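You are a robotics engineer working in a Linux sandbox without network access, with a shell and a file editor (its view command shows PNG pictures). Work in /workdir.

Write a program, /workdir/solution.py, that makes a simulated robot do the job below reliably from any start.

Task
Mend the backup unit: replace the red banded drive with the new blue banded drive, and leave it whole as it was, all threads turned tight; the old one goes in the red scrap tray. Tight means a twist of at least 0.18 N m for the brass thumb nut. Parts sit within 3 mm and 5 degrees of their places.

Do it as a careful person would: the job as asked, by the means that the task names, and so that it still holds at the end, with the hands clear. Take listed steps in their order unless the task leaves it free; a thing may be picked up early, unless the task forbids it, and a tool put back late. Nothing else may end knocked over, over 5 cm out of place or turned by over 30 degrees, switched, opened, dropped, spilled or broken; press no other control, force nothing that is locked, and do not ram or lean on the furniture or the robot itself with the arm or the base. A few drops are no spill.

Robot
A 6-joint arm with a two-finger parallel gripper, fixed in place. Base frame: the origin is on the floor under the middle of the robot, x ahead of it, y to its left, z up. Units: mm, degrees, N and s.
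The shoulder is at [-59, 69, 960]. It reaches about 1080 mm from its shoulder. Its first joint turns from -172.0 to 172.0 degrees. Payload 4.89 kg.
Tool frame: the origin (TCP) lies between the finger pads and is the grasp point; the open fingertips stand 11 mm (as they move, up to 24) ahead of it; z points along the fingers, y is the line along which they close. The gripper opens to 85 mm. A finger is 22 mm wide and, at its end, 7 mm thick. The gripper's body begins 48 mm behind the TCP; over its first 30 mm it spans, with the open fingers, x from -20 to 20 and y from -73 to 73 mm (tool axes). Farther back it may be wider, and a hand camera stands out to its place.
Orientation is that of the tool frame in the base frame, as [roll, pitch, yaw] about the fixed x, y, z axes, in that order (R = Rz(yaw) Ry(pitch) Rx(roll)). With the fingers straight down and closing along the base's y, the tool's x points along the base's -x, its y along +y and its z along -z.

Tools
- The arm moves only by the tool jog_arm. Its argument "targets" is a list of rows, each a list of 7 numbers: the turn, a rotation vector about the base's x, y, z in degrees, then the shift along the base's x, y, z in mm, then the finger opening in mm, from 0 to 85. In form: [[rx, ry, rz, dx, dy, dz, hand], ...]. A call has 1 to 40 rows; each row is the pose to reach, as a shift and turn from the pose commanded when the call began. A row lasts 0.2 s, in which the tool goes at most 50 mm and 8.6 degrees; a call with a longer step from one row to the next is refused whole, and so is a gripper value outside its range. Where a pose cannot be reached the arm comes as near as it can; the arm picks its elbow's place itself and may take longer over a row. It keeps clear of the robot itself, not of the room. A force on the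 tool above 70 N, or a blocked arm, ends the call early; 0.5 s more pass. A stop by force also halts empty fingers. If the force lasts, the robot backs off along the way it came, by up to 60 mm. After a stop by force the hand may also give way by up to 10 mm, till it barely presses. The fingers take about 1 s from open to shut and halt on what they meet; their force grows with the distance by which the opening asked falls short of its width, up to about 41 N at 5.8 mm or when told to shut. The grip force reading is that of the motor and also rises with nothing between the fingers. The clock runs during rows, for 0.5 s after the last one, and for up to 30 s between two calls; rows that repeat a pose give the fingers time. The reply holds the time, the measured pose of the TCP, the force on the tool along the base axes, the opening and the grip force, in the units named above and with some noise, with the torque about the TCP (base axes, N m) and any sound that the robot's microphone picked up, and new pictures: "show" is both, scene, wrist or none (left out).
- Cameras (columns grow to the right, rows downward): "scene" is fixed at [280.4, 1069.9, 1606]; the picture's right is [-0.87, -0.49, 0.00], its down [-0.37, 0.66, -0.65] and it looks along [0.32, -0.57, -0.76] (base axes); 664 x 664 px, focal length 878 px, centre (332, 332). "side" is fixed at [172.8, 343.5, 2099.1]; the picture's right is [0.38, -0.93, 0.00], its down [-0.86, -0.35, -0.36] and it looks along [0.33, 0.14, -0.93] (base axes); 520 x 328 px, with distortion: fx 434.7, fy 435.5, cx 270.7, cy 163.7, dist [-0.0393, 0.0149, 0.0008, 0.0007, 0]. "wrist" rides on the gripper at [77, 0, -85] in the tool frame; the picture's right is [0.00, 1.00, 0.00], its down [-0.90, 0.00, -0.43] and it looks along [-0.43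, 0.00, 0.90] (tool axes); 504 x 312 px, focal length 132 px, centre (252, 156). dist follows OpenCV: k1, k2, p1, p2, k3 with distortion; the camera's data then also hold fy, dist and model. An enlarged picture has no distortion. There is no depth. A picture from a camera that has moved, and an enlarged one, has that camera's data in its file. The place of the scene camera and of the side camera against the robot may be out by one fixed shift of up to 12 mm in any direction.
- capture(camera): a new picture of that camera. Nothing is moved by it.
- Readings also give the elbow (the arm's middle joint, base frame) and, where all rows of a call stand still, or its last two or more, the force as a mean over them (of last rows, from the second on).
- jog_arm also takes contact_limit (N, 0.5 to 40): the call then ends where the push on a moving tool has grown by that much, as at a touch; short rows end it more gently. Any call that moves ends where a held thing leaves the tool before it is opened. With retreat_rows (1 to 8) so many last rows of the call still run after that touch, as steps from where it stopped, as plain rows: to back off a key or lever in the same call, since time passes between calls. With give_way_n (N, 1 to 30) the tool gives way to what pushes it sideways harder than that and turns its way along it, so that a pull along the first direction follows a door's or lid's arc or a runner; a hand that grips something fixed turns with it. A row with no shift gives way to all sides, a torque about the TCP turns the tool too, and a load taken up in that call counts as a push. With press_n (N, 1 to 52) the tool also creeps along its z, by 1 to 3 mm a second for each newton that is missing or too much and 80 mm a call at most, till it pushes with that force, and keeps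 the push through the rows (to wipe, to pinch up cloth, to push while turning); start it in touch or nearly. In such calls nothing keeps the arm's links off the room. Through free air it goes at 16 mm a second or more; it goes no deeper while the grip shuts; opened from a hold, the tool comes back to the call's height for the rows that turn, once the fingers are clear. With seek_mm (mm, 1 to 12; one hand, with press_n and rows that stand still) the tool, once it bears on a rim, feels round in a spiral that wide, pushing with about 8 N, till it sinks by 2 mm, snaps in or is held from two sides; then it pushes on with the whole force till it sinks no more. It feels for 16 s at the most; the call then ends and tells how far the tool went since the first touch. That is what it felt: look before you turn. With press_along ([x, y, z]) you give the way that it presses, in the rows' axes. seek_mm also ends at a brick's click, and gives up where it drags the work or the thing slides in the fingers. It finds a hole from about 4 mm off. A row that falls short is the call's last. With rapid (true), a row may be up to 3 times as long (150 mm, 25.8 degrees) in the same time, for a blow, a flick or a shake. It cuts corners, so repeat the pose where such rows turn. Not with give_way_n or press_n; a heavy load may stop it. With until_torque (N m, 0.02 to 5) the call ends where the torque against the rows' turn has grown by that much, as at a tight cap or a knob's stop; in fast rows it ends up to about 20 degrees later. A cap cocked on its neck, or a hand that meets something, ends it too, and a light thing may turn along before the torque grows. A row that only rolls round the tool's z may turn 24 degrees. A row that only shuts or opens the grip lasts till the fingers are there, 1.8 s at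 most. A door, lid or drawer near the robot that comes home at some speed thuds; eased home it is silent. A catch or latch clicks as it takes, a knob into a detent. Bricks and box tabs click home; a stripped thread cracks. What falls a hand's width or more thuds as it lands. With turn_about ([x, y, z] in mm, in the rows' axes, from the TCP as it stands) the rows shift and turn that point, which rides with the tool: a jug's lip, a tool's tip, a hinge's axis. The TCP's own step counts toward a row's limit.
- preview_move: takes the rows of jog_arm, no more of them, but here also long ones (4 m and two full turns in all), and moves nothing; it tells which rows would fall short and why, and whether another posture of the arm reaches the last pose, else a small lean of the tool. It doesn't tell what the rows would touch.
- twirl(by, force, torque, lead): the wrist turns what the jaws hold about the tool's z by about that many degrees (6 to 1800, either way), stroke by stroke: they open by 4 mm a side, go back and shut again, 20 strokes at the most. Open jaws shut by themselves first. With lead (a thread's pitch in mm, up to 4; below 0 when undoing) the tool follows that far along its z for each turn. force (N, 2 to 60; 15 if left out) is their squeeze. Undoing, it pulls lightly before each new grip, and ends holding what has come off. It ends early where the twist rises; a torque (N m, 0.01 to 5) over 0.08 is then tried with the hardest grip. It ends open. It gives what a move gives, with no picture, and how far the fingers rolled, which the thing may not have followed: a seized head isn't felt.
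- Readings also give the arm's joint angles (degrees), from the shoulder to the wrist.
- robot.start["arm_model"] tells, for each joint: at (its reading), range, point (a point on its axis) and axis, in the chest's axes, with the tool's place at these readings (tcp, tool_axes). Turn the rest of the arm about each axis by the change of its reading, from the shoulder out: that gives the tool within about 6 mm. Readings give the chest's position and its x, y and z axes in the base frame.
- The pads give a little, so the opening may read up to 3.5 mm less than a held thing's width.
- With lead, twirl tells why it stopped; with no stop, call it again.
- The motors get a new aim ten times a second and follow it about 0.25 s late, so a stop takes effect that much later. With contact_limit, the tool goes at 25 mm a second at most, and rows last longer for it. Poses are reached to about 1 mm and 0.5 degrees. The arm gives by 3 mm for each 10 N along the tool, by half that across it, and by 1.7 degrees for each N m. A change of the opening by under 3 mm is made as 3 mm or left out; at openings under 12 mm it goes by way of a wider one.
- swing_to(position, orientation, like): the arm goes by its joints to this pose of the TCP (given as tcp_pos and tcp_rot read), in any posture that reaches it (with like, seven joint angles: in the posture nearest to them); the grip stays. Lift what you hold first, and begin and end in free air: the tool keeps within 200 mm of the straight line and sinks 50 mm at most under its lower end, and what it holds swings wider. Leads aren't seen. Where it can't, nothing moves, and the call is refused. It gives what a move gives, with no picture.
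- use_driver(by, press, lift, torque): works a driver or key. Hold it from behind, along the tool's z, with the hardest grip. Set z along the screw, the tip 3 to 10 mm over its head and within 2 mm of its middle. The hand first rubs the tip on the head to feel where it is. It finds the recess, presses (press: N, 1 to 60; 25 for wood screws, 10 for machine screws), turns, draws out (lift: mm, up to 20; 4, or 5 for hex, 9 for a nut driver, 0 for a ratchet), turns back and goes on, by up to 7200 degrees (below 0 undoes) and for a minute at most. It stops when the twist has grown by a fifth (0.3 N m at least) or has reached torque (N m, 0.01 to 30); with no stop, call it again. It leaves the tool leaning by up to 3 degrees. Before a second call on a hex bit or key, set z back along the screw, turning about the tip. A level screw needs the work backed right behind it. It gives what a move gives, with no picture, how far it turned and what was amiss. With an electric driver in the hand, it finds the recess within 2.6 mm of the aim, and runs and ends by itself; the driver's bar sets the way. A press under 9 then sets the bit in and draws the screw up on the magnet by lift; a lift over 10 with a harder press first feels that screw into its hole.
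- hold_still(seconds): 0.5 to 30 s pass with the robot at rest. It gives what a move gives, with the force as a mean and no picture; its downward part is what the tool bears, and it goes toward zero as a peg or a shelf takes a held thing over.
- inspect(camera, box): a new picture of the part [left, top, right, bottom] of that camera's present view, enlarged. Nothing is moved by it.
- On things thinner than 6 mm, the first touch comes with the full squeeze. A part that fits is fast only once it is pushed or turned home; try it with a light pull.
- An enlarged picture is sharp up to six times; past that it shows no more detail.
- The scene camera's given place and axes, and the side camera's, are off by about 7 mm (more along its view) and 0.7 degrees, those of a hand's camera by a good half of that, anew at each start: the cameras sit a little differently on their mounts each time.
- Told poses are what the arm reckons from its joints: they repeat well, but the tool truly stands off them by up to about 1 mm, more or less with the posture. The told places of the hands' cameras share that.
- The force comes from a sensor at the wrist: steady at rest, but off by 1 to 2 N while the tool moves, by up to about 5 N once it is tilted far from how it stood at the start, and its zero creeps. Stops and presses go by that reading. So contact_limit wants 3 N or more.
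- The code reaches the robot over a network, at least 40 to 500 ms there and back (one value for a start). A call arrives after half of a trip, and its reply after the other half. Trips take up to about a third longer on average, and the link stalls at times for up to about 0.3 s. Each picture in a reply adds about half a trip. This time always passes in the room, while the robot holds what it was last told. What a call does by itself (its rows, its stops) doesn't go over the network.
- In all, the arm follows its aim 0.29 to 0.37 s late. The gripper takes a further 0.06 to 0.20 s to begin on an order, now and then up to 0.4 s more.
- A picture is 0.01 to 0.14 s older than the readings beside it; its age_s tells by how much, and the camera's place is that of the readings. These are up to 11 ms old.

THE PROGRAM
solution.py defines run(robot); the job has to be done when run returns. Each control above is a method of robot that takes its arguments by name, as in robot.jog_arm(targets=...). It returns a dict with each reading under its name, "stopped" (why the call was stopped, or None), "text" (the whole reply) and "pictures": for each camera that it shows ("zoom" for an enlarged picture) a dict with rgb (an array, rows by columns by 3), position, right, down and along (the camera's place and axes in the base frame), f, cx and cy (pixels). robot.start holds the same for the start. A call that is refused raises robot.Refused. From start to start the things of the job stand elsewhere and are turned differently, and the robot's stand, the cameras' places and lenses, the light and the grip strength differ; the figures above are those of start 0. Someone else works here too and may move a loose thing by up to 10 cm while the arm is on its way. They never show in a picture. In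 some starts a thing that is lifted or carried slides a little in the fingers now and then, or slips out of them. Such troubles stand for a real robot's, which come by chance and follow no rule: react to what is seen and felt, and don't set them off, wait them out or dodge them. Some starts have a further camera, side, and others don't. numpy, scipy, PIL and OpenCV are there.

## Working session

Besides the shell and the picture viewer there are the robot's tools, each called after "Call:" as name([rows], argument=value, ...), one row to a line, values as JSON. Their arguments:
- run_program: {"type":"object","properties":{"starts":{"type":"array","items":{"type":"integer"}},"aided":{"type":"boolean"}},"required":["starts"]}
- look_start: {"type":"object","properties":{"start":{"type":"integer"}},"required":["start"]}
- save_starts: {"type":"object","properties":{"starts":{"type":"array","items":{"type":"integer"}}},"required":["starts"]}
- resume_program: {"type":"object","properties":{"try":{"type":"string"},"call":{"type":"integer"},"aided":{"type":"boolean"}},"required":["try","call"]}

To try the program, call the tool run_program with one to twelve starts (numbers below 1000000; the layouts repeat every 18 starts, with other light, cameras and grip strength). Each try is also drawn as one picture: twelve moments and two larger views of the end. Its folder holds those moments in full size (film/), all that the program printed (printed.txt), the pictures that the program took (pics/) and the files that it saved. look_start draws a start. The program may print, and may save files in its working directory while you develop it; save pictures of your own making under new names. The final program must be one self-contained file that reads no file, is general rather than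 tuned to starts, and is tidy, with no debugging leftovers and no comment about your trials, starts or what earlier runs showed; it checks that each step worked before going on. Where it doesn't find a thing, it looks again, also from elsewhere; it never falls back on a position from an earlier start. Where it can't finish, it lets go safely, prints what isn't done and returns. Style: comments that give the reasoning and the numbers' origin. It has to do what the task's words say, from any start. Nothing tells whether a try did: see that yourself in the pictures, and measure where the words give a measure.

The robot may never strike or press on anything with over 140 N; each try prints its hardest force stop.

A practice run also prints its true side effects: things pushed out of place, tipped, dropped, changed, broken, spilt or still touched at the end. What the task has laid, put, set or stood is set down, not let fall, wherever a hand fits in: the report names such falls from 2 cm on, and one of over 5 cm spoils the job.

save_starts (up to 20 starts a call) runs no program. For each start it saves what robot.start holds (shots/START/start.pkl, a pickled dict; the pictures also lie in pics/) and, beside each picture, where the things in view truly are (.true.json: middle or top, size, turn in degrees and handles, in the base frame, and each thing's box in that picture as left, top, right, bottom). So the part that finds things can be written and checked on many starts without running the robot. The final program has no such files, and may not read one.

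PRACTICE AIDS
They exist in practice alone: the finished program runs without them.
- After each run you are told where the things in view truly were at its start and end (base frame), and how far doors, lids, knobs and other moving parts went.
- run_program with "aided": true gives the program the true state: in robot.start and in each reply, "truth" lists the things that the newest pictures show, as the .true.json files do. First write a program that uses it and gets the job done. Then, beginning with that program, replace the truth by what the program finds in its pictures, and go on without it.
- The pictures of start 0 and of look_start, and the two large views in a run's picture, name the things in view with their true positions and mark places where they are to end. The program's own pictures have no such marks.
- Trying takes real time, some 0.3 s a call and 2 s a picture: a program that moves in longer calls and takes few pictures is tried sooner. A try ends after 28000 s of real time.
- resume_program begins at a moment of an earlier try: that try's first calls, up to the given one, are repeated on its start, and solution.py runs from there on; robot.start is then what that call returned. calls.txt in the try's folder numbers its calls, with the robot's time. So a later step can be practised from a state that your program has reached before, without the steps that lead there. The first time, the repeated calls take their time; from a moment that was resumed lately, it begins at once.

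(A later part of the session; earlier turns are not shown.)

```bash
cd /workdir && cat src/40_parts.py src/50_arm.py
```

```text
# ---------------------------------------------------------------- the parts
# A part's frame has its origin in the middle of its top face and z up. The fingers close
# along its y unless it has fallen over.

def bore_shape(eye):
    return [circle((0, 0, 0), 3.35, None, 32)]


def nut_top_shape(eye):
    return bore_shape(eye) + [circle((0, 0, 0), 12.05, None, 64)]


def nut_shape(eye):
    """A knurled head of 26 by 14 mm on a collar of 15.6 by 6 mm."""
    rise = normed(eye - Nut.middle)[2]
    groups = []
    if rise > 0.3:
        groups += nut_top_shape(eye)
    if rise < -0.3:
        groups += [circle((0, 0, -20), 3.35, None, 32), circle((0, 0, -20), 7.8, None, 40)]
    if rise < -0.8:
        groups += [circle((0, 0, -14), 12.6, None, 64)]
    elif rise < 0.7:
        groups += cylinder_outline(eye, 12.8, -14, 0)
    if abs(rise) < 0.3:
        groups += cylinder_outline(eye, 7.8, -20, -14)
    return groups


def lid_shape(eye):
    return ([circle((x, 0, 0), 4.0, None, 32) for x in (-STUD, STUD)]
            + box_outline(eye, *Lid.solids[1], darkness)
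            + box_outline(eye, *Lid.solids[0], None, spacing=8, trim=10))


def bar_shape(eye):
    faces = [z for z, seen in ((0, eye[2] > 20), (-10, eye[2] < -30)) if seen]
    return ([circle((x, 0, z), 3.8, None, 32) for x in (-STUD, STUD) for z in faces]
            + box_outline(eye, *Bar.solids[0], yellowness, spacing=3))


def drive_shape(colour):
    return lambda eye: (box_outline(eye, (-5, -35, -14.5), (5, 35, 0), colour, spacing=1.5)
                        + box_outline(eye, *Drive.solids[0], None, spacing=3))


def tray_shape(eye):
    return box_outline(eye, (-72, -58, -26), (72, 58, 0), redness, spacing=4, trim=6)


def fingertips(width):
    """How far the fingertips stand ahead of the TCP: they swing on 57 mm links, from 24 mm
    when shut to 11 mm when open."""
    return np.sqrt(57 ** 2 - max(width / 2 - 6.5, 0) ** 2) - 33


def finger_drop(R):
    """How far the lowest corner of the fingers hangs under the point where the pads bear,
    which is 8 mm behind the tips; the fingers are 22 mm wide."""
    return 8 * abs(R[2, 2]) + 11 * abs(R[2, 0])


class Grip:
    """A way to hold a part: the part's pose in the tool frame, and the width held."""

    def __init__(self, held, width):
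        self.held, self.width = held, width
        self.opening = min(width + 18, 85)
        self.pads = vec(0, 0, fingertips(width) - 8)

    def tool(self, pose):
        """The tool's pose that goes with a pose of the part."""
        return pose * self.held.inv()


class Part:
    """A loose part. Each kind has:

    solids         the boxes that it is made of
    widths         its width along each axis that the fingers may close on, the best first
    middle         where the pads are to bear
    free_at, pull  how far it is lifted out of its place, and with how much force at most
    shape, agree   its outline, and the share of that which must be seen to trust a fit
    mask           the colour patch by which it is sought
    mark, ...      that patch's middle and length, and the part's axis that it runs along
    turns          the turns about that patch in which it may be lying
    size           how far it may reach from that patch
    footprint      half the room that it takes on the mat
    postures       (turn, cost) of the ways to set it down, in the unit's axes
    """

    pose = None   # None while it is in the fingers or lost
    last = None   # its pose when it was last seen or held
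    pull, gap, twin_cost = 10, 1.5, 15
    play = (3, 0.5, 5, 0.5, 5, 0.5)   # between the pads it can only slide and swivel
    postures = [((0, 0, 0), 0)]

    def corners(self, pose):
        return pose(np.concatenate([corners(*solid) for solid in self.solids]))

    def bulk(self, pose):
        """Points all through the part."""
        return pose(np.concatenate([grid(*np.linspace(*solid, 5).T) for solid in self.solids]))

    def underside(self, pose):
        """The height that the fingers must stay `gap` mm over."""
        return self.corners(pose)[:, 2].min()

    def twins(self, pose):
        """The poses in which the part looks the same."""
        return [pose, pose * level((0, 0, 0), 180)]

    def goals(self, pose, cost=0):
        """(pose, cost) of the ways to fill a place; best the same way round as before."""
        return [(twin, cost + self.twin_cost * (k > 0)) for k, twin in enumerate(self.twins(pose))]

    def rests(self, place, unit):
        """The goals for setting the part down on a place."""
        goals = []
        for rotvec, cost in self.postures:
            pose = Pose(R=unit.R @ turn(rotvec))
            low, high = self.corners(pose).min(0), self.corners(pose).max(0)
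            goals += self.goals(pose.shifted(place - np.append((low + high)[:2] / 2, low[2])), cost)
        return goals

    def grasp(self, pose, axis, lean):
        """The tool's pose for closing on the part along one of its axes."""
        across, width = pose.R[:, axis], self.widths[axis]
        R = hand(heading(across) + 90, lean)
        R = turn(swing(R[:, 1], across)) @ R
        pads = pose(self.middle)
        drop = finger_drop(R) + (width / 2 + 7) * abs(across[2])
        pads[2] = max(pads[2], self.underside(pose) + self.gap + drop)
        return Pose(pads - (fingertips(width) - 8) * R[:, 2], R)

    def grips(self, pose):
        """(grip, cost) of the ways to take the part when it lies so."""
        return [(Grip(self.grasp(twin, axis, lean).inv() * pose, width), 12 * (rank > 0))
                for twin in self.twins(pose)
                for rank, (axis, width) in enumerate(self.widths.items()) if abs(twin.R[2, axis]) < 0.7
                for lean in range(-45, 46, 5)]

    def let_down(self, grip, pose):
        """The tool's way from where the part first bears to where it is let go."""
        return [grip.tool(pose)]


class Nut(Part):
    name, threaded = "thumb nut", False
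    solids = [((-13, -13, -14), (13, 13, 0)), ((-8, -8, -20), (8, 8, -14))]
    widths, middle, gap, free_at, twin_cost = {1: 26, 2: 20}, vec(0, 0, -9), 3, 16, 0
    shape, agree = staticmethod(nut_shape), 0.65
    play = (0.3, 0.5, 5, 0.5, 3, 0.1)   # one view hardly tells a shift from a drop
    mark, mark_length, mark_axis, size, footprint = vec(0, 0, -7), 29, None, 35, (13, 13)
    # At 47 degrees it rests on the rims of head and collar.
    turns = [(180, 0, 0)] + [tilt * bearing(way) for tilt in (20, 47, 90) for way in range(0, 360, 20)]
    # Turning it over takes two quarter turns, with a rest on its side between them.
    postures = [((0, 0, 0), 0), ((-90, 0, 0), 20), ((0, -90, 0), 22), ((0, 90, 0), 26), ((90, 0, 0), 26)]

    @staticmethod
    def mask(rgb):
        return (yellowness(rgb) > 0.22) & (redness(rgb) < 0.35)

    def twins(self, pose):
        # The first of them has its x level.
        level_x = pose * level((0, 0, 0), heading(pose.R[2]) + 90) if 1 < pose.tilt < 179 else pose
        return [level_x * level((0, 0, 0), yaw) for yaw in range(0, 360, 30)]


class Lid(Part):
    name = "lid"
    solids = [((-80, -48, -48), (80, 48, 0)), ((-23, -7, 0), (23, 7, 20))]
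    widths, middle, free_at = {1: 14, 0: 46}, vec(0, 0, 9), 66
    shape, agree = staticmethod(lid_shape), 0.45
    mark, mark_length, mark_axis, size, footprint = vec(0, 0, 12), 48, 0, 100, (80, 48)
    turns = grid(range(-30, 31, 10), range(-30, 31, 10), range(-12, 13, 4))

    @staticmethod
    def mask(rgb):
        """The handle: narrow, and much darker than what is round it."""
        grey = rgb.max(-1)
        return grey < 0.55 * cv2.morphologyEx(grey, cv2.MORPH_CLOSE, np.ones((35, 35)))

    def underside(self, pose):
        return pose.p[2]


class Bar(Part):
    name = "clamp bar"
    solids = [((-72, -9, -10), (72, 9, 0))]
    widths, middle, free_at = {1: 18, 2: 10}, vec(0, 0, -5), 31
    shape, agree, mask = staticmethod(bar_shape), 0.55, staticmethod(Nut.mask)
    mark, mark_length, mark_axis, size, footprint = vec(0, 0, -5), 144, 0, 85, (72, 9)
    turns = grid((-30, 0, 30, 90), range(-9, 10, 3), range(-4, 5, 2))
    # From its side it is turned half way, and drops flat when it is let go.
    postures = [((0, 0, 0), 0), ((45, 0, 0), 20), ((-45, 0, 0), 20)]

    def twins(self, pose):
        return super().twins(pose) + super().twins(pose * Pose((0, 0, -10), turn([180, 0, 0])))


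class Drive(Part):
    solids = [((-5, -35, -100), (5, 35, 0))]
    widths, middle, pull, agree = {1: 70, 0: 10}, vec(0, 0, -20), 22, 0.4
    mark, mark_length, mark_axis, size, footprint = vec(0, 0, -6), 70, 1, 100, (50, 50)
    turns = [turn_vector(turn(yaw * UP) @ turn([0, tip, 0]))
             for yaw in (-4, 0, 4) for tip in range(-180, 180, 6)]

    def __init__(self, name, colour, free_at):
        self.name, self.colour, self.free_at = name, colour, free_at
        self.shape = drive_shape(colour)

    def mask(self, rgb):
        return self.colour(rgb) > 0.33

    def slanted(self, place, ways):
        """Goals for laying the drive flat on a place, with its foot towards one of the ways.
        The hand cannot lie that low, so the foot may have to be set down at a slant."""
        goals = []
        for way, slope in grid(ways, (0, 15, 30, 45, 60)):
            pose = Pose(R=turn(way * UP) @ turn([0, slope - 90, 0]))
            pose = pose.shifted(place + 50 * bearing(way) - pose([-5, 0, -100]))
            goals += [(twin, (slope / 15) ** 2) for twin in self.twins(pose)]
        return goals

    def rests(self, place, unit):
        return self.slanted(place, unit.yaw + vec(0, 90, 180, 270))

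    def let_down(self, grip, pose):
        """From a slant the head is lowered round the foot, while the drive swivels between
        the pads, until the fingers are 3 mm over the floor."""
        tool = grip.tool(pose)
        foot = min(pose([[-5, 0, -100], [5, 0, -100]]), key=lambda edge: edge[2])
        pads = tool(grip.pads) - foot
        length, lowest = np.linalg.norm(pads), finger_drop(tool.R) + 3
        if pose.tilt < 20 or pads[2] < lowest + 2:
            return [tool]
        slopes = np.linspace(np.arcsin(pads[2] / length), np.arcsin(lowest / length), 18)
        return [tool.shifted(length * (np.sin(s) * UP + np.cos(s) * bearing(heading(pads))) - pads)
                for s in slopes]


# ---------------------------------------------------------------- the arm

def line(start, goal, step, twist=None):
    """Poses from start to goal, at most `step` mm and 8 degrees apart. `twist` picks the
    way round for the turn about the tool's own axis."""
    tip = swing(start.R[:, 2], goal.R[:, 2])
    roll = heading(((turn(tip) @ start.R).T @ goal.R)[:, 0])
    if twist is not None:
        roll = twist + wrap(roll - twist)
    count = int(max(np.linalg.norm(goal.p - start.p) / step, np.hypot(np.linalg.norm(tip), roll) / 8)) + 1
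    return [Pose(start.p + k * (goal.p - start.p), turn(k * tip) @ start.R @ turn(k * roll * UP))
            for k in np.arange(1, count + 1) / count]


class Arm:
    """Moves the tool, and keeps the newest readings. `load` is the part in the fingers and
    `hold` the grip on it."""

    def __init__(self, robot):
        self.robot, self.load, self.hold, self.opening, self.heard = robot, None, None, 85.0, ""
        self.note(robot.start)
        model = robot.start["arm_model"]
        points, axes, tcp = vec(*model["point"]), vec(*model["axis"]), vec(*model["tcp"])
        self.base = points[0] + robot.start["chest position"]
        self.offset = (tcp - points[0]) @ axes[1]      # of the wrist, beside the arm's plane
        self.link = (points[5] - tcp) @ axes[5]        # between the wrist's joints
        self.wrist = (tcp - points[5]) @ axes[6]       # from the wrist to the TCP
        bones = np.cross(points[[3, 4]] - points[[1, 3]], axes[1])
        # In its last few mm the straight elbow makes the arm slow and inexact.
        self.span = np.linalg.norm(bones, axis=1).sum() - 7

    @property
    def load_pose(self):
        return self.pose * self.hold.held

    def note(self, reply):
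        rotation = Rotation.from_euler("xyz", reply["tcp_rot"], degrees=True)
        self.pose = Pose(reply["tcp_pos"], rotation.as_matrix())
        self.force = vec(*reply.get("mean force", reply["ft_force"]))
        self.torque = vec(*reply["ft_torque"])
        self.width = reply["grip_width"]
        self.heard += str(reply.get("heard") or "")
        # The pads give by up to 3.5 mm.
        if self.load and self.width < self.hold.width - 4:
            part, self.load = self.load, None
            part.last = self.load_pose
            raise Mishap(f"the {part.name} slipped out of the fingers")
        return reply

    def rest(self):
        """Lets the arm come to rest, so that the readings hold for the next picture."""
        self.note(self.robot.hold_still(seconds=0.5))

    def wrist_joints(self, pose):
        """The middles of the wrist's three joints, from the tool back to the forearm."""
        last = pose([0, 0, -self.wrist])
        aside = np.degrees(np.arcsin(min(self.offset / np.hypot(*(last - self.base)[:2]), 1)))
        across = bearing(heading(last - self.base) - aside + 90)
        middle = last - self.link * normed(np.cross(pose.R[:, 2], across))
        return np.array([last, middle, middle - self.offset * across])

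    def posture(self, pose):
        """How far upper arm and forearm must stretch for a pose, and the last joint's angle."""
        last, middle, first = self.wrist_joints(pose)
        return np.linalg.norm(first - self.base), -heading(pose.R.T @ (middle - last))

    def reaches(self, pose):
        stretch, roll = self.posture(pose)
        return stretch <= self.span and abs(roll) <= 168

    def within_reach(self, pose):
        """The pose, drawn towards the robot as far as needed."""
        inward = bearing(heading(self.base - pose.p))
        while self.posture(pose)[0] > self.span and (self.base - pose.p) @ inward > 300:
            pose = pose.shifted(2 * inward)
        return pose

    def follow(self, path, origin=None, **options):
        """Runs through the poses, a row each; False if a stop ended it. The rows count from
        `origin`, where the arm was last sent, or else from where it is."""
        origin = origin or self.pose
        for first in range(0, len(path), 40):
            rows, spin = [], np.zeros(3)
            for pose in path[first:first + 40]:
                before, spin = spin, turn_vector(pose.R @ origin.R.T)
                if spin @ before < -90 ** 2:  # go on past half a turn
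                    spin *= 1 - 360 / np.linalg.norm(spin)
                rows.append([float(v) for v in (*spin, *(pose.p - origin.p), self.opening)])
            if self.note(self.robot.jog_arm(targets=rows, **options))["stopped"]:
                return False
            origin = pose
        return True

    def way(self, start, goal, step):
        """A line of poses that keeps the last joint within its range."""
        return line(start, goal, step, self.posture(goal)[1] - self.posture(start)[1])

    def go(self, *goals):
        """A move through free air; slower with a part in the fingers."""
        path = [self.within_reach(pose) for start, goal in zip((self.pose, *goals), goals)
                for pose in self.way(start, goal, 26 if self.load else 42)]
        if not self.follow(path + path[-1:]) or np.linalg.norm(self.pose.p - path[-1].p) > 8:
            raise Mishap("the arm did not get where it was sent")

    def settle(self, goal):
        """Each move ends up to 1 mm off, so the goal is sought up to three times."""
        for _ in range(3):
            self.go(goal)
            miss = self.pose.inv() * goal
            if np.hypot(*(self.pose.p - goal.p)[:2]) < 0.45 and np.abs(turn_vector(miss.R)).max() < 0.35:
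                return

    def feel(self, goal, limit, step=5.0):
        """Moves until the force has changed by `limit`; True if the goal was reached."""
        return self.follow(line(self.pose, self.within_reach(goal), step), contact_limit=limit)

    def grip(self, opening):
        self.opening, self.load = opening, None
        self.follow([self.pose])

    def rise_to(self, height):
        if self.pose.p[2] < height - 2:
            self.go(self.pose.shifted((height - self.pose.p[2]) * UP))

    def travel(self, goal, height):
        """To the goal by way of a safe height of the TCP."""
        self.rise_to(height)
        self.go(goal.shifted(max(height - goal.p[2], 0) * UP))
        if goal.p[2] < height - 1:
            self.go(goal)


@functools.cache
def hand_points(opening):
    """Points all over fingers, links, body and camera, in the tool frame."""
    tip, half = fingertips(opening), opening / 2
    outline = vec((11, half, tip - 38), (11, half, tip), (11, half + 7, tip), (11, half + 14, tip - 38),
                  (18, min(half + 45, 73), -42), (20, 73, -78), (38, 38, -100), (45, 45, -200))
    edge = np.concatenate([np.linspace(a, b, 6, endpoint=False) for a, b in zip(outline, outline[1:])])
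    return np.concatenate([edge * (x, y, 1) for x in (-1, 0, 1) for y in (-1, 1)]
                          + [grid((-20, 0, 20), (-30, -15, 0, 15, 30), (-48,)),
                             grid((-64, -42, 42, 64, 81, 98), (-20, 0, 20), (-75, -115))])


def distances(points, things):
    """Each point's distance from the nearest of the things (pose, box); negative inside."""
    local = np.array([(points - pose.p) @ pose.R for pose, _ in things])
    bounds = np.array([box for _, box in things], float)[:, :, None]
    beyond = np.maximum(bounds[:, 0] - local, local - bounds[:, 1])
    return (np.linalg.norm(np.maximum(beyond, 0), axis=2) + np.minimum(beyond.max(2), 0)).min(0)
```

```bash
cd /workdir && cat src/60_eyes.py
```

```text
# ---------------------------------------------------------------- seeing

def spot_unit(view, heights):
    """The unit's frame from one picture, or None: two brass patches that are the right size
    when put 124 mm apart on a level, with the black handle between them. The drawings in
    the leaflet are smaller than life and so seem to lie lower: the highest find is taken."""
    found = []
    for pair in itertools.combinations(view.patches(Nut.mask(view.rgb)), 2):
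        rays = np.array([view.ray(middle) for _, middle, _ in pair])
        if rays[:, 2].max() > -0.3:
            continue
        rays /= -rays[:, 2:]
        nuts = view.pose.p + rays * 2 * STUD / np.linalg.norm(rays[0] - rays[1])
        frame = level(nuts.mean(0) - Nut.mark, heading(nuts[1] - nuts[0]))
        if not heights[0] < frame.p[2] < heights[1]:
            continue
        sizes = [np.sqrt(area) / view.scale(nut) for (area, _, _), nut in zip(pair, nuts)]
        handle, plate = (view.colours(view.project(frame(points))) for points in (
            grid((-12, 0, 12), (0,), (-6,)), grid((-60, -30, 0, 30, 60), (-34, 34), (LID_TOP,))))
        # The plate is an even grey, but for glare and what the handle hides.
        bright = np.median(plate)
        even = np.mean(np.abs(np.log((plate + 1) / (bright + 1))).max(1) < 0.3)
        if even > 0.65 and handle.mean(1).max() < 0.65 * bright and max(abs(size - 25) for size in sizes) < 8:
            found.append(frame)
    return max(found, key=lambda frame: frame.p[2], default=None)


def spot_nut(view, guess, half):
    """Where the bore of an upright nut lies, within `half` mm of a guess, and how well the
    picture shows it. Only the nut's two rings are sought, as glare can bleach its colour."""
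    pose, share = search_shape([view], nut_top_shape, [guess], around(half, 1.0), (3, 3, 6, 0, 0, 0), 0.8)
    return fit_shape([view], bore_shape, pose, (1, 1, 0, 0, 0, 0), (0.6, 0.4))[0].p, share


def crossing(views, pixels):
    """The point nearest to the rays through a pixel of each view, and by how much they miss."""
    rays = [view.ray(pixel) for view, pixel in zip(views, pixels)]
    across = [np.eye(3) - np.outer(ray, ray) for ray in rays]
    point = np.linalg.lstsq(sum(across), sum(m @ view.pose.p for m, view in zip(across, views)),
                            rcond=None)[0]
    return point, sum(np.linalg.norm(m @ (point - view.pose.p)) for m, view in zip(across, views))


def sightings(views, part):
    """Rough poses for a part from two views: coloured patches that are seen in both and
    have the length of the part's own."""
    found = []
    for pair in itertools.product(*(view.patches(part.mask(view.rgb), 40) for view in views)):
        middle, miss = crossing(views, [patch[1] for patch in pair])
        lengths = [np.linalg.norm(patch[2][1] - patch[2][0]) / view.scale(middle)
                   for view, patch in zip(views, pair)]
        if miss > 10 or max(abs(length / part.mark_length - 1) for length in lengths) > 0.33:
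            continue
        R = np.eye(3)
        if part.mark_axis is not None:
            first, second = pair[0][2], pair[1][2]
            if (first[1] - first[0]) @ (second[1] - second[0]) < 0:
                second = second[::-1]
            along = np.subtract(*(crossing(views, pixels)[0] for pixels in zip(first, second)))
            R = turn((heading(along) - 90 * part.mark_axis) * UP)
            if abs(along[2]) > 14:  # less may be the error of the crossing
                R = turn(swing(R[:, part.mark_axis], along)) @ R
        found.append(Pose(middle - R @ part.mark, R))
    return found


def identify(views, part, guess):
    """The part's full pose near a rough one, and the share of its outline that is seen."""
    guesses = [guess] + [guess * Pose().turned(rotvec, part.mark) for rotvec in part.turns]
    shifts = grid(*[np.arange(-6, 6.1, 2)] * 3)
    pose, share = search_shape(views, part.shape, guesses, shifts, (4, 4, 4, 8, 8, 8), 1.6, 60)
    # Most often it rests on one of its faces, which fixes two of its turns.
    pose = part.twins(pose)[0]
    nearest = max(np.concatenate([pose.R.T, -pose.R.T]), key=lambda axis: axis[2])
    flat = pose.turned(swing(nearest, UP), pose(part.mark))
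    flat, flat_share = fit_shape(views, part.shape, flat, (3, 3, 3, 0, 0, 3))
    return (flat, flat_share) if flat_share > share - 0.04 else (pose, share)


def bare_mat(view, unit):
    """A plan of the bench round the unit, and where on it the mat is bare: the largest
    bright area near the unit that no edge crosses."""
    plan = Plan(view, unit.shifted(MAT * UP), 480, 4.0)
    log = cv2.GaussianBlur(np.log(plan.rgb + 20), (0, 0), 1.0)
    slope = np.linalg.norm([*np.gradient(log, axis=(0, 1))], axis=0).max(-1)
    bare = plan.seen & (slope < 0.022) & (plan.rgb.min(-1) > 110)
    labels = cv2.connectedComponents(np.uint8(bare), connectivity=4)[1]
    near = np.hypot(*(np.indices(bare.shape) - plan.n)) * plan.step < 260
    return plan, np.uint8(bare & (labels == np.argmax(np.bincount(labels[near & bare], minlength=1))))


class Eyes:
    """The hand camera. Its pose is taken from the tool's, so that what it measures is right
    in the very readings that the arm is steered by."""

    def __init__(self, arm):
        self.arm, self.lens = arm, arm.robot.start["pictures"]["wrist"]
        self.mount = self.told = arm.pose.inv() * told_camera(self.lens)
        self.gains = white_balance(self.lens["rgb"])

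    def wide(self):
        self.arm.rest()
        picture = self.arm.robot.capture(camera="wrist")["pictures"]["wrist"]
        self.gains = white_balance(picture["rgb"])
        return View(picture, self.arm.pose * self.mount, self.gains)

    def look(self, points, margin):
        """An enlarged picture that shows the points with `margin` mm round them."""
        self.arm.rest()
        lens = View(self.lens, self.arm.pose * self.mount, 1.0)
        points = np.atleast_2d(points)
        pixels, margin = lens.project(points), margin * lens.scale(points.mean(0))
        low, high = pixels.min(0) - margin, pixels.max(0) + margin
        # Sharp up to six times. Whole steps keep the picture's proportions.
        steps = np.clip(np.ceil(((high - low) / lens.size).max() * 24), 4, 24)
        size = lens.size * steps / 24
        low = np.clip(np.round((low + high - size) / 2), 0, lens.size - size)
        reply = self.arm.robot.inspect(camera="wrist", box=[int(v) for v in (*low, *(low + size))])
        return View(reply["pictures"]["zoom"], lens.pose, self.gains)

    def calibrate(self, seen, unit):
        """Corrects the mount so that all sightings (tool pose, stud, view, pixel, weight) of
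        the two nuts agree; returns the unit's frame and the largest miss in mm."""
        def misses(x):
            mount, frame = self.told.nudged(x[:6]), level(unit.p + x[6:9], unit.yaw + x[9])
            found = []
            for tool, stud, view, pixel, weight in seen:
                view.pose, nut = tool * mount, frame([stud, 0, 0])
                found += list(weight * (view.project(nut) - pixel) / view.scale(nut))
            # A sighting is good to 0.15 mm; the mount as told, to 4 mm and 0.4 degrees.
            return np.concatenate([found, 0.15 * x[:3] / 4, 0.15 * x[3:6] / 0.4])

        fit = least_squares(misses, np.zeros(10), loss="soft_l1", f_scale=0.3)
        self.mount = self.told.nudged(fit.x[:6])
        return level(unit.p + fit.x[6:9], unit.yaw + fit.x[9]), np.abs(fit.fun[:-6]).max()

    def confirm(self, part, pose, spread, shifts):
        """The part's pose if it is seen near the given one, else None."""
        view = self.look(part.corners(pose), 10)
        guesses = [pose.turned(yaw * UP) for yaw in ((0, -2, 2) if spread[5] else (0,))]
        pose, share = search_shape([view], part.shape, guesses, shifts, spread)
        return pose if share >= part.agree else None

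    def in_hand(self):
        """Measures how the load sits between the fingers. Where it is not made out, the
        last measure stands."""
        arm, part = self.arm, self.arm.load
        points = part.corners(arm.load_pose)
        view = self.look(np.concatenate([points, points - 12 * UP]), 4)
        # The fit is made in a frame at the pads, with y along the closing line and z up.
        across = arm.pose.R[:, 1]
        along = normed(np.cross(across, UP))
        frame = Pose(arm.pose(arm.hold.pads), np.array([along, across, np.cross(along, across)]).T)
        view.pose, pose = frame.inv() * view.pose, frame.inv() * arm.load_pose
        swivels = sorted(range(-16, 17, 2), key=abs)
        guesses = [pose.turned((0, swivel, 0), np.zeros(3)) for swivel in swivels]
        shifts = grid(np.arange(-7.5, 7.6, 1.5), (0,), np.arange(-21, 4, 1.5))
        pose, share = search_shape([view], part.shape, guesses, shifts, part.play)
        if share >= part.agree - 0.1:  # the fingers hide some of it
            arm.hold = Grip(arm.pose.inv() * frame * pose, arm.hold.width)
```

```bash
cd /workdir && cat src/70_bench.py
```

```text
# ---------------------------------------------------------------- handling parts

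class Bench:
    """Finds, takes, carries and sets down parts."""

    def __init__(self, robot):
        self.robot, self.arm = robot, Arm(robot)
        self.eyes = Eyes(self.arm)
        self.nuts, self.lid, self.bar = [Nut(), Nut()], Lid(), Bar()
        self.old, self.new = Drive("red banded drive", redness, 70), Drive("blue banded drive", blueness, 36)
        self.parts = [self.lid, self.bar, *self.nuts, self.old, self.new]
        self.unit = self.slot = self.tray = self.stand = self.mat = None
        self.spots = {}

    def z(self, height):
        """The height in the base frame of one in the unit's."""
        return self.unit.p[2] + height

    def travel(self, goal):
        """Moves the empty hand, with its lowest point 15 mm over the unit."""
        tools = self.arm.pose, *line(self.arm.pose, goal, 1000)
        self.arm.travel(goal, self.z(15) - min((hand_points(0) @ tool.R[2]).min() for tool in tools))

    def look_down(self, point, height, side=90):
        """Puts the camera over a point, with the TCP at a height in the unit's frame."""
        side += self.unit.yaw
        place = np.append(point[:2], self.z(height)) - 65 * bearing(side)
        self.travel(self.arm.within_reach(Pose(place, hand(side))))

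    # Finding a part that was moved or has fallen.

    def locate(self, part):
        part.pose = part.pose or self.search(part)
        return part.pose

    def search(self, part):
        """Looks for a part round its last place, then all over the bench. Each place is
        seen from three sides, since the unit may hide the part and glare may bleach it."""
        last = part.last or self.unit

        def distance(point):
            return np.linalg.norm((point - last.p)[:2])

        first = self.unit(np.clip(self.unit.inv()(last.p), (-280, -20, 0), (280, 300, 0)))
        places = sorted(self.unit(grid(range(-280, 281, 140), (-20, 180), (0,))), key=distance)
        views, tried = [], []
        for place, offset in itertools.product([first] + places, ((-80, 50, 0), (80, 50, 0), (0, -70, 0))):
            self.look_down(place + self.unit.R @ offset, 110)
            view = self.eyes.look(place + (MAT + 40) * UP, 170)
            guesses = [guess for earlier in views[-4:] for guess in sightings([earlier, view], part)]
            views.append(view)
            guesses.sort(key=lambda guess: distance(guess.p))
            for guess in guesses + [last] * (len(views) == 3):
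                _, y, z = self.unit.inv()(guess(part.mark))
                new = all(np.linalg.norm(guess(part.mark) - point) > 8 for point in tried)
                if new and y > BACK and MAT - 12 < z < 70:
                    tried.append(guess(part.mark))
                    pose = self.examine(part, guess)
                    if pose:
                        return max(part.twins(pose), key=lambda twin: np.trace(last.R.T @ twin.R))
        raise Unfinished(f"the {part.name} is not to be found")

    def examine(self, part, guess):
        """The part's pose from two close looks at what may be the part, or None."""
        views = []
        for offset in ((45, 15, 0), (-45, -15, 0)):
            self.look_down(guess.p + self.unit.R @ offset, max(guess.p[2] - self.z(0) + 70, 40))
            views.append(self.eyes.look(guess(part.mark), part.size))
        pose, share = identify(views, part, guess)
        # The other nut and the drives that stay look the same.
        others = [nut.pose for nut in self.nuts if nut.pose]
        others += [self.unit * Pose([x, 0, DRIVE_TOP]) for x in SLOTS if x != self.slot and part is self.new]
        taken = any(np.linalg.norm(pose.p - other.p) < 12 and pose.R[:, 2] @ other.R[:, 2] > 0.8
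                    for other in others)
        return pose if share >= part.agree and not taken else None

    # Choosing a grip.

    def obstacles(self, part):
        """What the hand must keep off while it handles a part, as (pose, box)."""
        boxes = [((-600, -600, MAT - 50), (600, 600, MAT)), ((-300, -180, MAT), (300, 70, BOARD)),
                 ((-600, -600, MAT), (600, BACK, 120)), ((-88, -56, MAT), (88, 56, BASE_TOP))]
        boxes += [((x - 6, -6, BASE_TOP), (x + 6, 6, STUD_TIP)) for x in (-STUD, STUD)]
        boxes += [((x - 5, -35, BASE_TOP), (x + 5, 35, DRIVE_TOP)) for x in SLOTS if x != self.slot]
        things = [(self.unit, box) for box in boxes]
        things += [(other.pose, box) for other in self.parts if other.pose and other is not part
                   for box in other.solids]
        if self.stand:
            things.append((self.stand, ((-11, -41, -100), (11, 41, -70))))
        if self.tray:
            walls = ((69, -58, -26), (72, 58, 0)), ((-72, 55, -26), (72, 58, 0))
            things += [(self.tray.turned(yaw * UP), wall) for yaw in (0, 180) for wall in walls]
        return things

    def cost(self, part, grip, tool, things):
        """What speaks against holding a part with the tool so: leaning (more so with the camera
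        underneath), turning the wrist, and lack of room. Infinite where the hand does not fit,
        or where the arm could not lift the part free."""
        arm, lean = self.arm, 180 - tool.tilt
        if lean > 50 or not (arm.reaches(tool) and arm.reaches(tool.shifted(part.free_at * UP))):
            return np.inf
        points = np.concatenate([hand_points(grip.width), hand_points(grip.opening)])
        room, low = distances(tool(points), things), points[:, 2] > grip.pads[2] - 8
        # The wrist's joints are about 60 mm in radius.
        tips, rest = room[low].min(), min(room[~low].min(), distances(arm.wrist_joints(tool), things).min() - 60)
        if tips < -1.5 or rest < 2:
            return np.inf
        return (lean / 8 + 3 * max(-tool.R[2, 0], 0) + max(4 - tips, 0) + max(10 - rest, 0)
                + abs(arm.posture(tool)[1] - arm.posture(arm.pose)[1]) / 150)

    def choose(self, part, grips, goals):
        """The cheapest (grip, goal) from lists of (grip, cost) and (goal, cost), or None."""
        things, best, least = self.obstacles(part), None, np.inf
        for (grip, first), (goal, second) in itertools.product(sorted(grips, key=lambda grip: grip[1]), goals):
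            if first + second < least:
                total = first + second + self.cost(part, grip, part.let_down(grip, goal)[-1], things)
                if total < least:
                    best, least = (grip, goal), total
        return best

    # Taking and carrying.

    def fetch(self, part, goals):
        """Takes a part so that it can be brought to one of the goals. One that has fallen may
        first have to be set down another way up."""
        for _ in range(4):
            if self.take(part, goals):
                return
            self.park()
        raise Mishap(f"the {part.name} cannot be turned the right way up")

    def take(self, part, goals):
        """Grips a part, wherever it now is, and lifts it; True if the grip suits a goal."""
        arm = self.arm
        pose = self.locate(part)
        part.pose, part.last = None, pose   # if anything goes wrong it has to be sought anew
        things = self.obstacles(part)
        grips = [(grip, cost + self.cost(part, grip, grip.tool(pose), things)) for grip, cost in part.grips(pose)]
        direct = self.choose(part, grips, goals)
        plan = direct or self.choose(part, grips, self.rests(part))
        if not plan:
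            raise Mishap(f"the hand cannot get at the {part.name}")
        grip = plan[0]
        pose = self.approach(part, pose, grip)
        tool = grip.tool(pose)
        arm.go(tool.shifted(22 * UP))
        if not arm.feel(tool, 8):
            raise Mishap(f"the fingers met something beside the {part.name}")
        # The pads square the part and bring it to their middle; along them it stays as seen.
        offset = (arm.pose.inv() * tool).p * (1, 0, 1)
        arm.grip(0)
        if abs(arm.width - grip.width) > 3:
            raise Mishap(f"the fingers did not close on the {part.name}")
        self.lift(part, Grip(grip.held.shifted(offset), grip.width))
        return bool(direct)

    def approach(self, part, pose, grip):
        """Brings the open hand over a part and returns the part's pose. It is looked at twice
        on the way down, since it may have been moved."""
        arm, tool = self.arm, grip.tool(pose)
        arm.opening = grip.opening
        # Down to 105 mm over the mat, the fingertips pass above the tallest parked part.
        self.travel(arm.within_reach(tool.shifted(max(40, self.z(MAT + 105) - tool.p[2]) * UP)))
        tip = 3 * (abs(wrap(pose.tilt, 90)) > 1)   # on one of its faces it lies level
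        for height in (25, None):
            pose = self.eyes.confirm(part, pose, (3, 3, 1, tip, tip, 3), around(4, 1.0))
            if not pose:
                raise Mishap(f"the {part.name} is not where it was")
            if height and not arm.feel(grip.tool(pose).shifted(height * UP), 8):
                raise Mishap(f"the hand met something over the {part.name}")
        return pose

    def lift(self, part, grip):
        """Draws the gripped part straight up until it is free."""
        arm, start = self.arm, self.arm.pose
        arm.load, arm.hold = part, grip
        if not any(arm.feel(start.shifted(part.free_at * UP), part.pull) for _ in range(2)):
            arm.feel(start, 6)
            self.release(None)
            raise Mishap(f"the {part.name} does not come free")
        self.eyes.in_hand()

    def carry(self, goal):
        """Takes the load over a pose of the tool. The way is straight as seen from above, and
        no higher than it must be, so that a part that slips out does not fall far: 15 mm
        over all that is within 28 mm of hand or load, which allows for the arm's lag."""
        arm, part, frame = self.arm, self.arm.load, self.unit.inv()
        boxes = np.array([(frame * pose)(corners(*box)) for pose, box in self.obstacles(part)])
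        low, high = boxes.min(1)[:, None], boxes.max(1)[:, None]
        body = np.concatenate([hand_points(arm.hold.width), part.bulk(arm.hold.held)])
        joint = 60 * vec((0, 0, -1), (1, 0, -0.5), (-1, 0, -0.5), (0, 1, -0.5), (0, -1, -0.5))

        def clear(tool):
            points = frame(np.concatenate([tool(body), *(arm.wrist_joints(tool)[:, None] + joint)]))
            near = np.all((points > low - 28) & (points < high + 28) | (False, False, True), axis=2)
            return arm.within_reach(tool.shifted(((high - points)[near, 2].max() + 15) * UP))

        path = [arm.pose, *arm.way(arm.pose, goal.shifted((arm.pose.p[2] - goal.p[2]) * UP), 16)]
        # Twice, as a raised pose may have to be drawn in towards the robot.
        path = [clear(clear(tool)) for tool in path]
        heights = [tool.p[2] for tool in path]
        # The way does not dip between two high places.
        rises = [min(max(heights[:k + 1]), max(heights[k:])) - z for k, z in enumerate(heights)]
        arm.go(*(tool.shifted(rise * UP) for tool, rise in zip(path, rises)))

    def bring(self, goals, lowest):
        """Carries the load over the best of the goals, which is returned, and lowers it gently
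        until its origin is at the height `lowest`, or 12 mm over the goal."""
        arm, part = self.arm, self.arm.load
        plan = self.choose(part, [(arm.hold, 0)], goals)
        if not plan:
            raise Mishap(f"the {part.name} cannot be brought to its place as it is held")
        target = plan[1]
        self.carry(arm.hold.tool(target))
        self.eyes.in_hand()
        if not arm.feel(arm.hold.tool(target).shifted(max(lowest - target.p[2], 12) * UP), 6):
            raise Mishap(f"something is in the way of the {part.name}")
        return target

    # Setting down.

    def touch_down(self, target):
        """Lowers the load straight down until it bears; returns how far over the target it
        then is. The force reading drifts in motion, so an early stop is tried again."""
        arm = self.arm

        def over():
            return arm.load_pose.p[2] - target.p[2]

        for _ in range(4):
            before = over()
            arm.feel(arm.pose.shifted(-(before + 5) * UP), 4, step=2.5)
            if over() < 2.5:
                break
            if before - over() < 1.5:
                self.eyes.in_hand()   # it may have slid down between the pads
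                break
        return over()

    def release(self, pose):
        """Lets go of the load, which stands in this pose if that is known, and draws the hand up."""
        arm, part = self.arm, self.arm.load
        part.pose, part.last = pose, arm.load_pose
        arm.grip(arm.hold.width + 8)   # any wider, the fingers would rub on the tray's walls
        arm.go(arm.pose.shifted(40 * UP))

    def set_down(self, goals):
        """Sets the load down on a floor."""
        arm, part = self.arm, self.arm.load
        target = self.bring(goals, 0)
        if self.touch_down(target) > 4:
            raise Mishap(f"something lies where the {part.name} is to go")
        way = part.let_down(arm.hold, arm.load_pose)
        if len(way) > 1:
            arm.follow(way, contact_limit=20)
        on_face = abs(wrap(target.tilt, 90)) < 1
        self.release(target.shifted((arm.load_pose.p - target.p) * (1, 1, 0)) if on_face else None)

    def free_spot(self, part):
        """A spot on the bare mat with up to 60 mm of room all round, so that the hand fits
        even if a part is shifted, and otherwise near the unit; None if there is none."""
        plan, bare = self.mat
        rows, columns = np.indices(bare.shape)
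        points = plan.frame(np.dstack([columns - plan.n, rows - plan.n, 0 * rows]) * plan.step)
        half = np.ceil(vec(*part.footprint) / plan.step).astype(int)
        room = cv2.distanceTransform(np.pad(bare, 1), cv2.DIST_L2, 5)[1:-1, 1:-1] * plan.step
        room = cv2.erode(room, np.ones(2 * half[::-1] + 1, np.uint8))
        # The upright hand reaches about 70 mm past the arm's span; 30 of them are kept in store.
        usable = (room > 12) & (np.linalg.norm((points - self.arm.base)[..., :2], axis=2) < self.arm.span + 40)
        if not usable.any():
            return None
        score = np.minimum(room, 60) - np.linalg.norm(points - plan.frame.p, axis=2) / 8
        row, column = np.unravel_index(np.argmax(np.where(usable, score, -np.inf)), bare.shape)
        cv2.rectangle(bare, (column, row) - half, (column, row) + half, 0, -1)
        return points[row, column]

    def rests(self, part):
        """The goals for setting a part down on its spot on the mat."""
        if part not in self.spots:
            self.spots[part] = self.free_spot(part)
        return [] if self.spots[part] is None else part.rests(self.spots[part], self.unit)

    def park(self):
        part = self.arm.load
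        try:
            self.set_down(self.rests(part))
        except Mishap:
            if self.arm.load:   # the spot is at fault: the next attempt takes another
                del self.spots[part]
            raise

    def seat(self, goals, mouth):
        """Puts the load over the studs or into its slot, which it meets with its origin at
        the height `mouth` in the unit's frame. Returns the goal that it has reached."""
        arm, part, mouth = self.arm, self.arm.load, self.z(mouth)
        target = self.bring(goals, mouth + 8)
        for _ in range(3):
            self.eyes.in_hand()
            arm.settle(arm.hold.tool(target).shifted((mouth + 2.5 - target.p[2]) * UP))
            for _ in range(3):
                if self.touch_down(target) < 2.5:
                    return target
                if not self.work_in():
                    break
            arm.feel(arm.pose.shifted((mouth + 8 - arm.load_pose.p[2]) * UP), 12)
        raise Mishap(f"the {part.name} does not go into its place")

    def work_in(self):
        """The load stands on a stud's tip or on the slot's rim. Pressed on with about 7 N, it
        is slid round in widening circles and rocked a little, until it drops; True then."""
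        arm = self.arm
        start = sent = arm.pose
        for k in range(30):
            tool = start.shifted((0.6 + 0.06 * k) * bearing(55 * k) - 2.2 * UP)
            tool = tool.turned(0.8 * np.sin(2.3 * k) * UP, arm.load_pose.p)
            arm.follow([tool], origin=sent)
            sent, dropped = tool, arm.pose.p[2] < start.p[2] - 1.4
            if dropped:
                break
        arm.follow([arm.pose], origin=sent)   # takes the strain off
        return dropped
```

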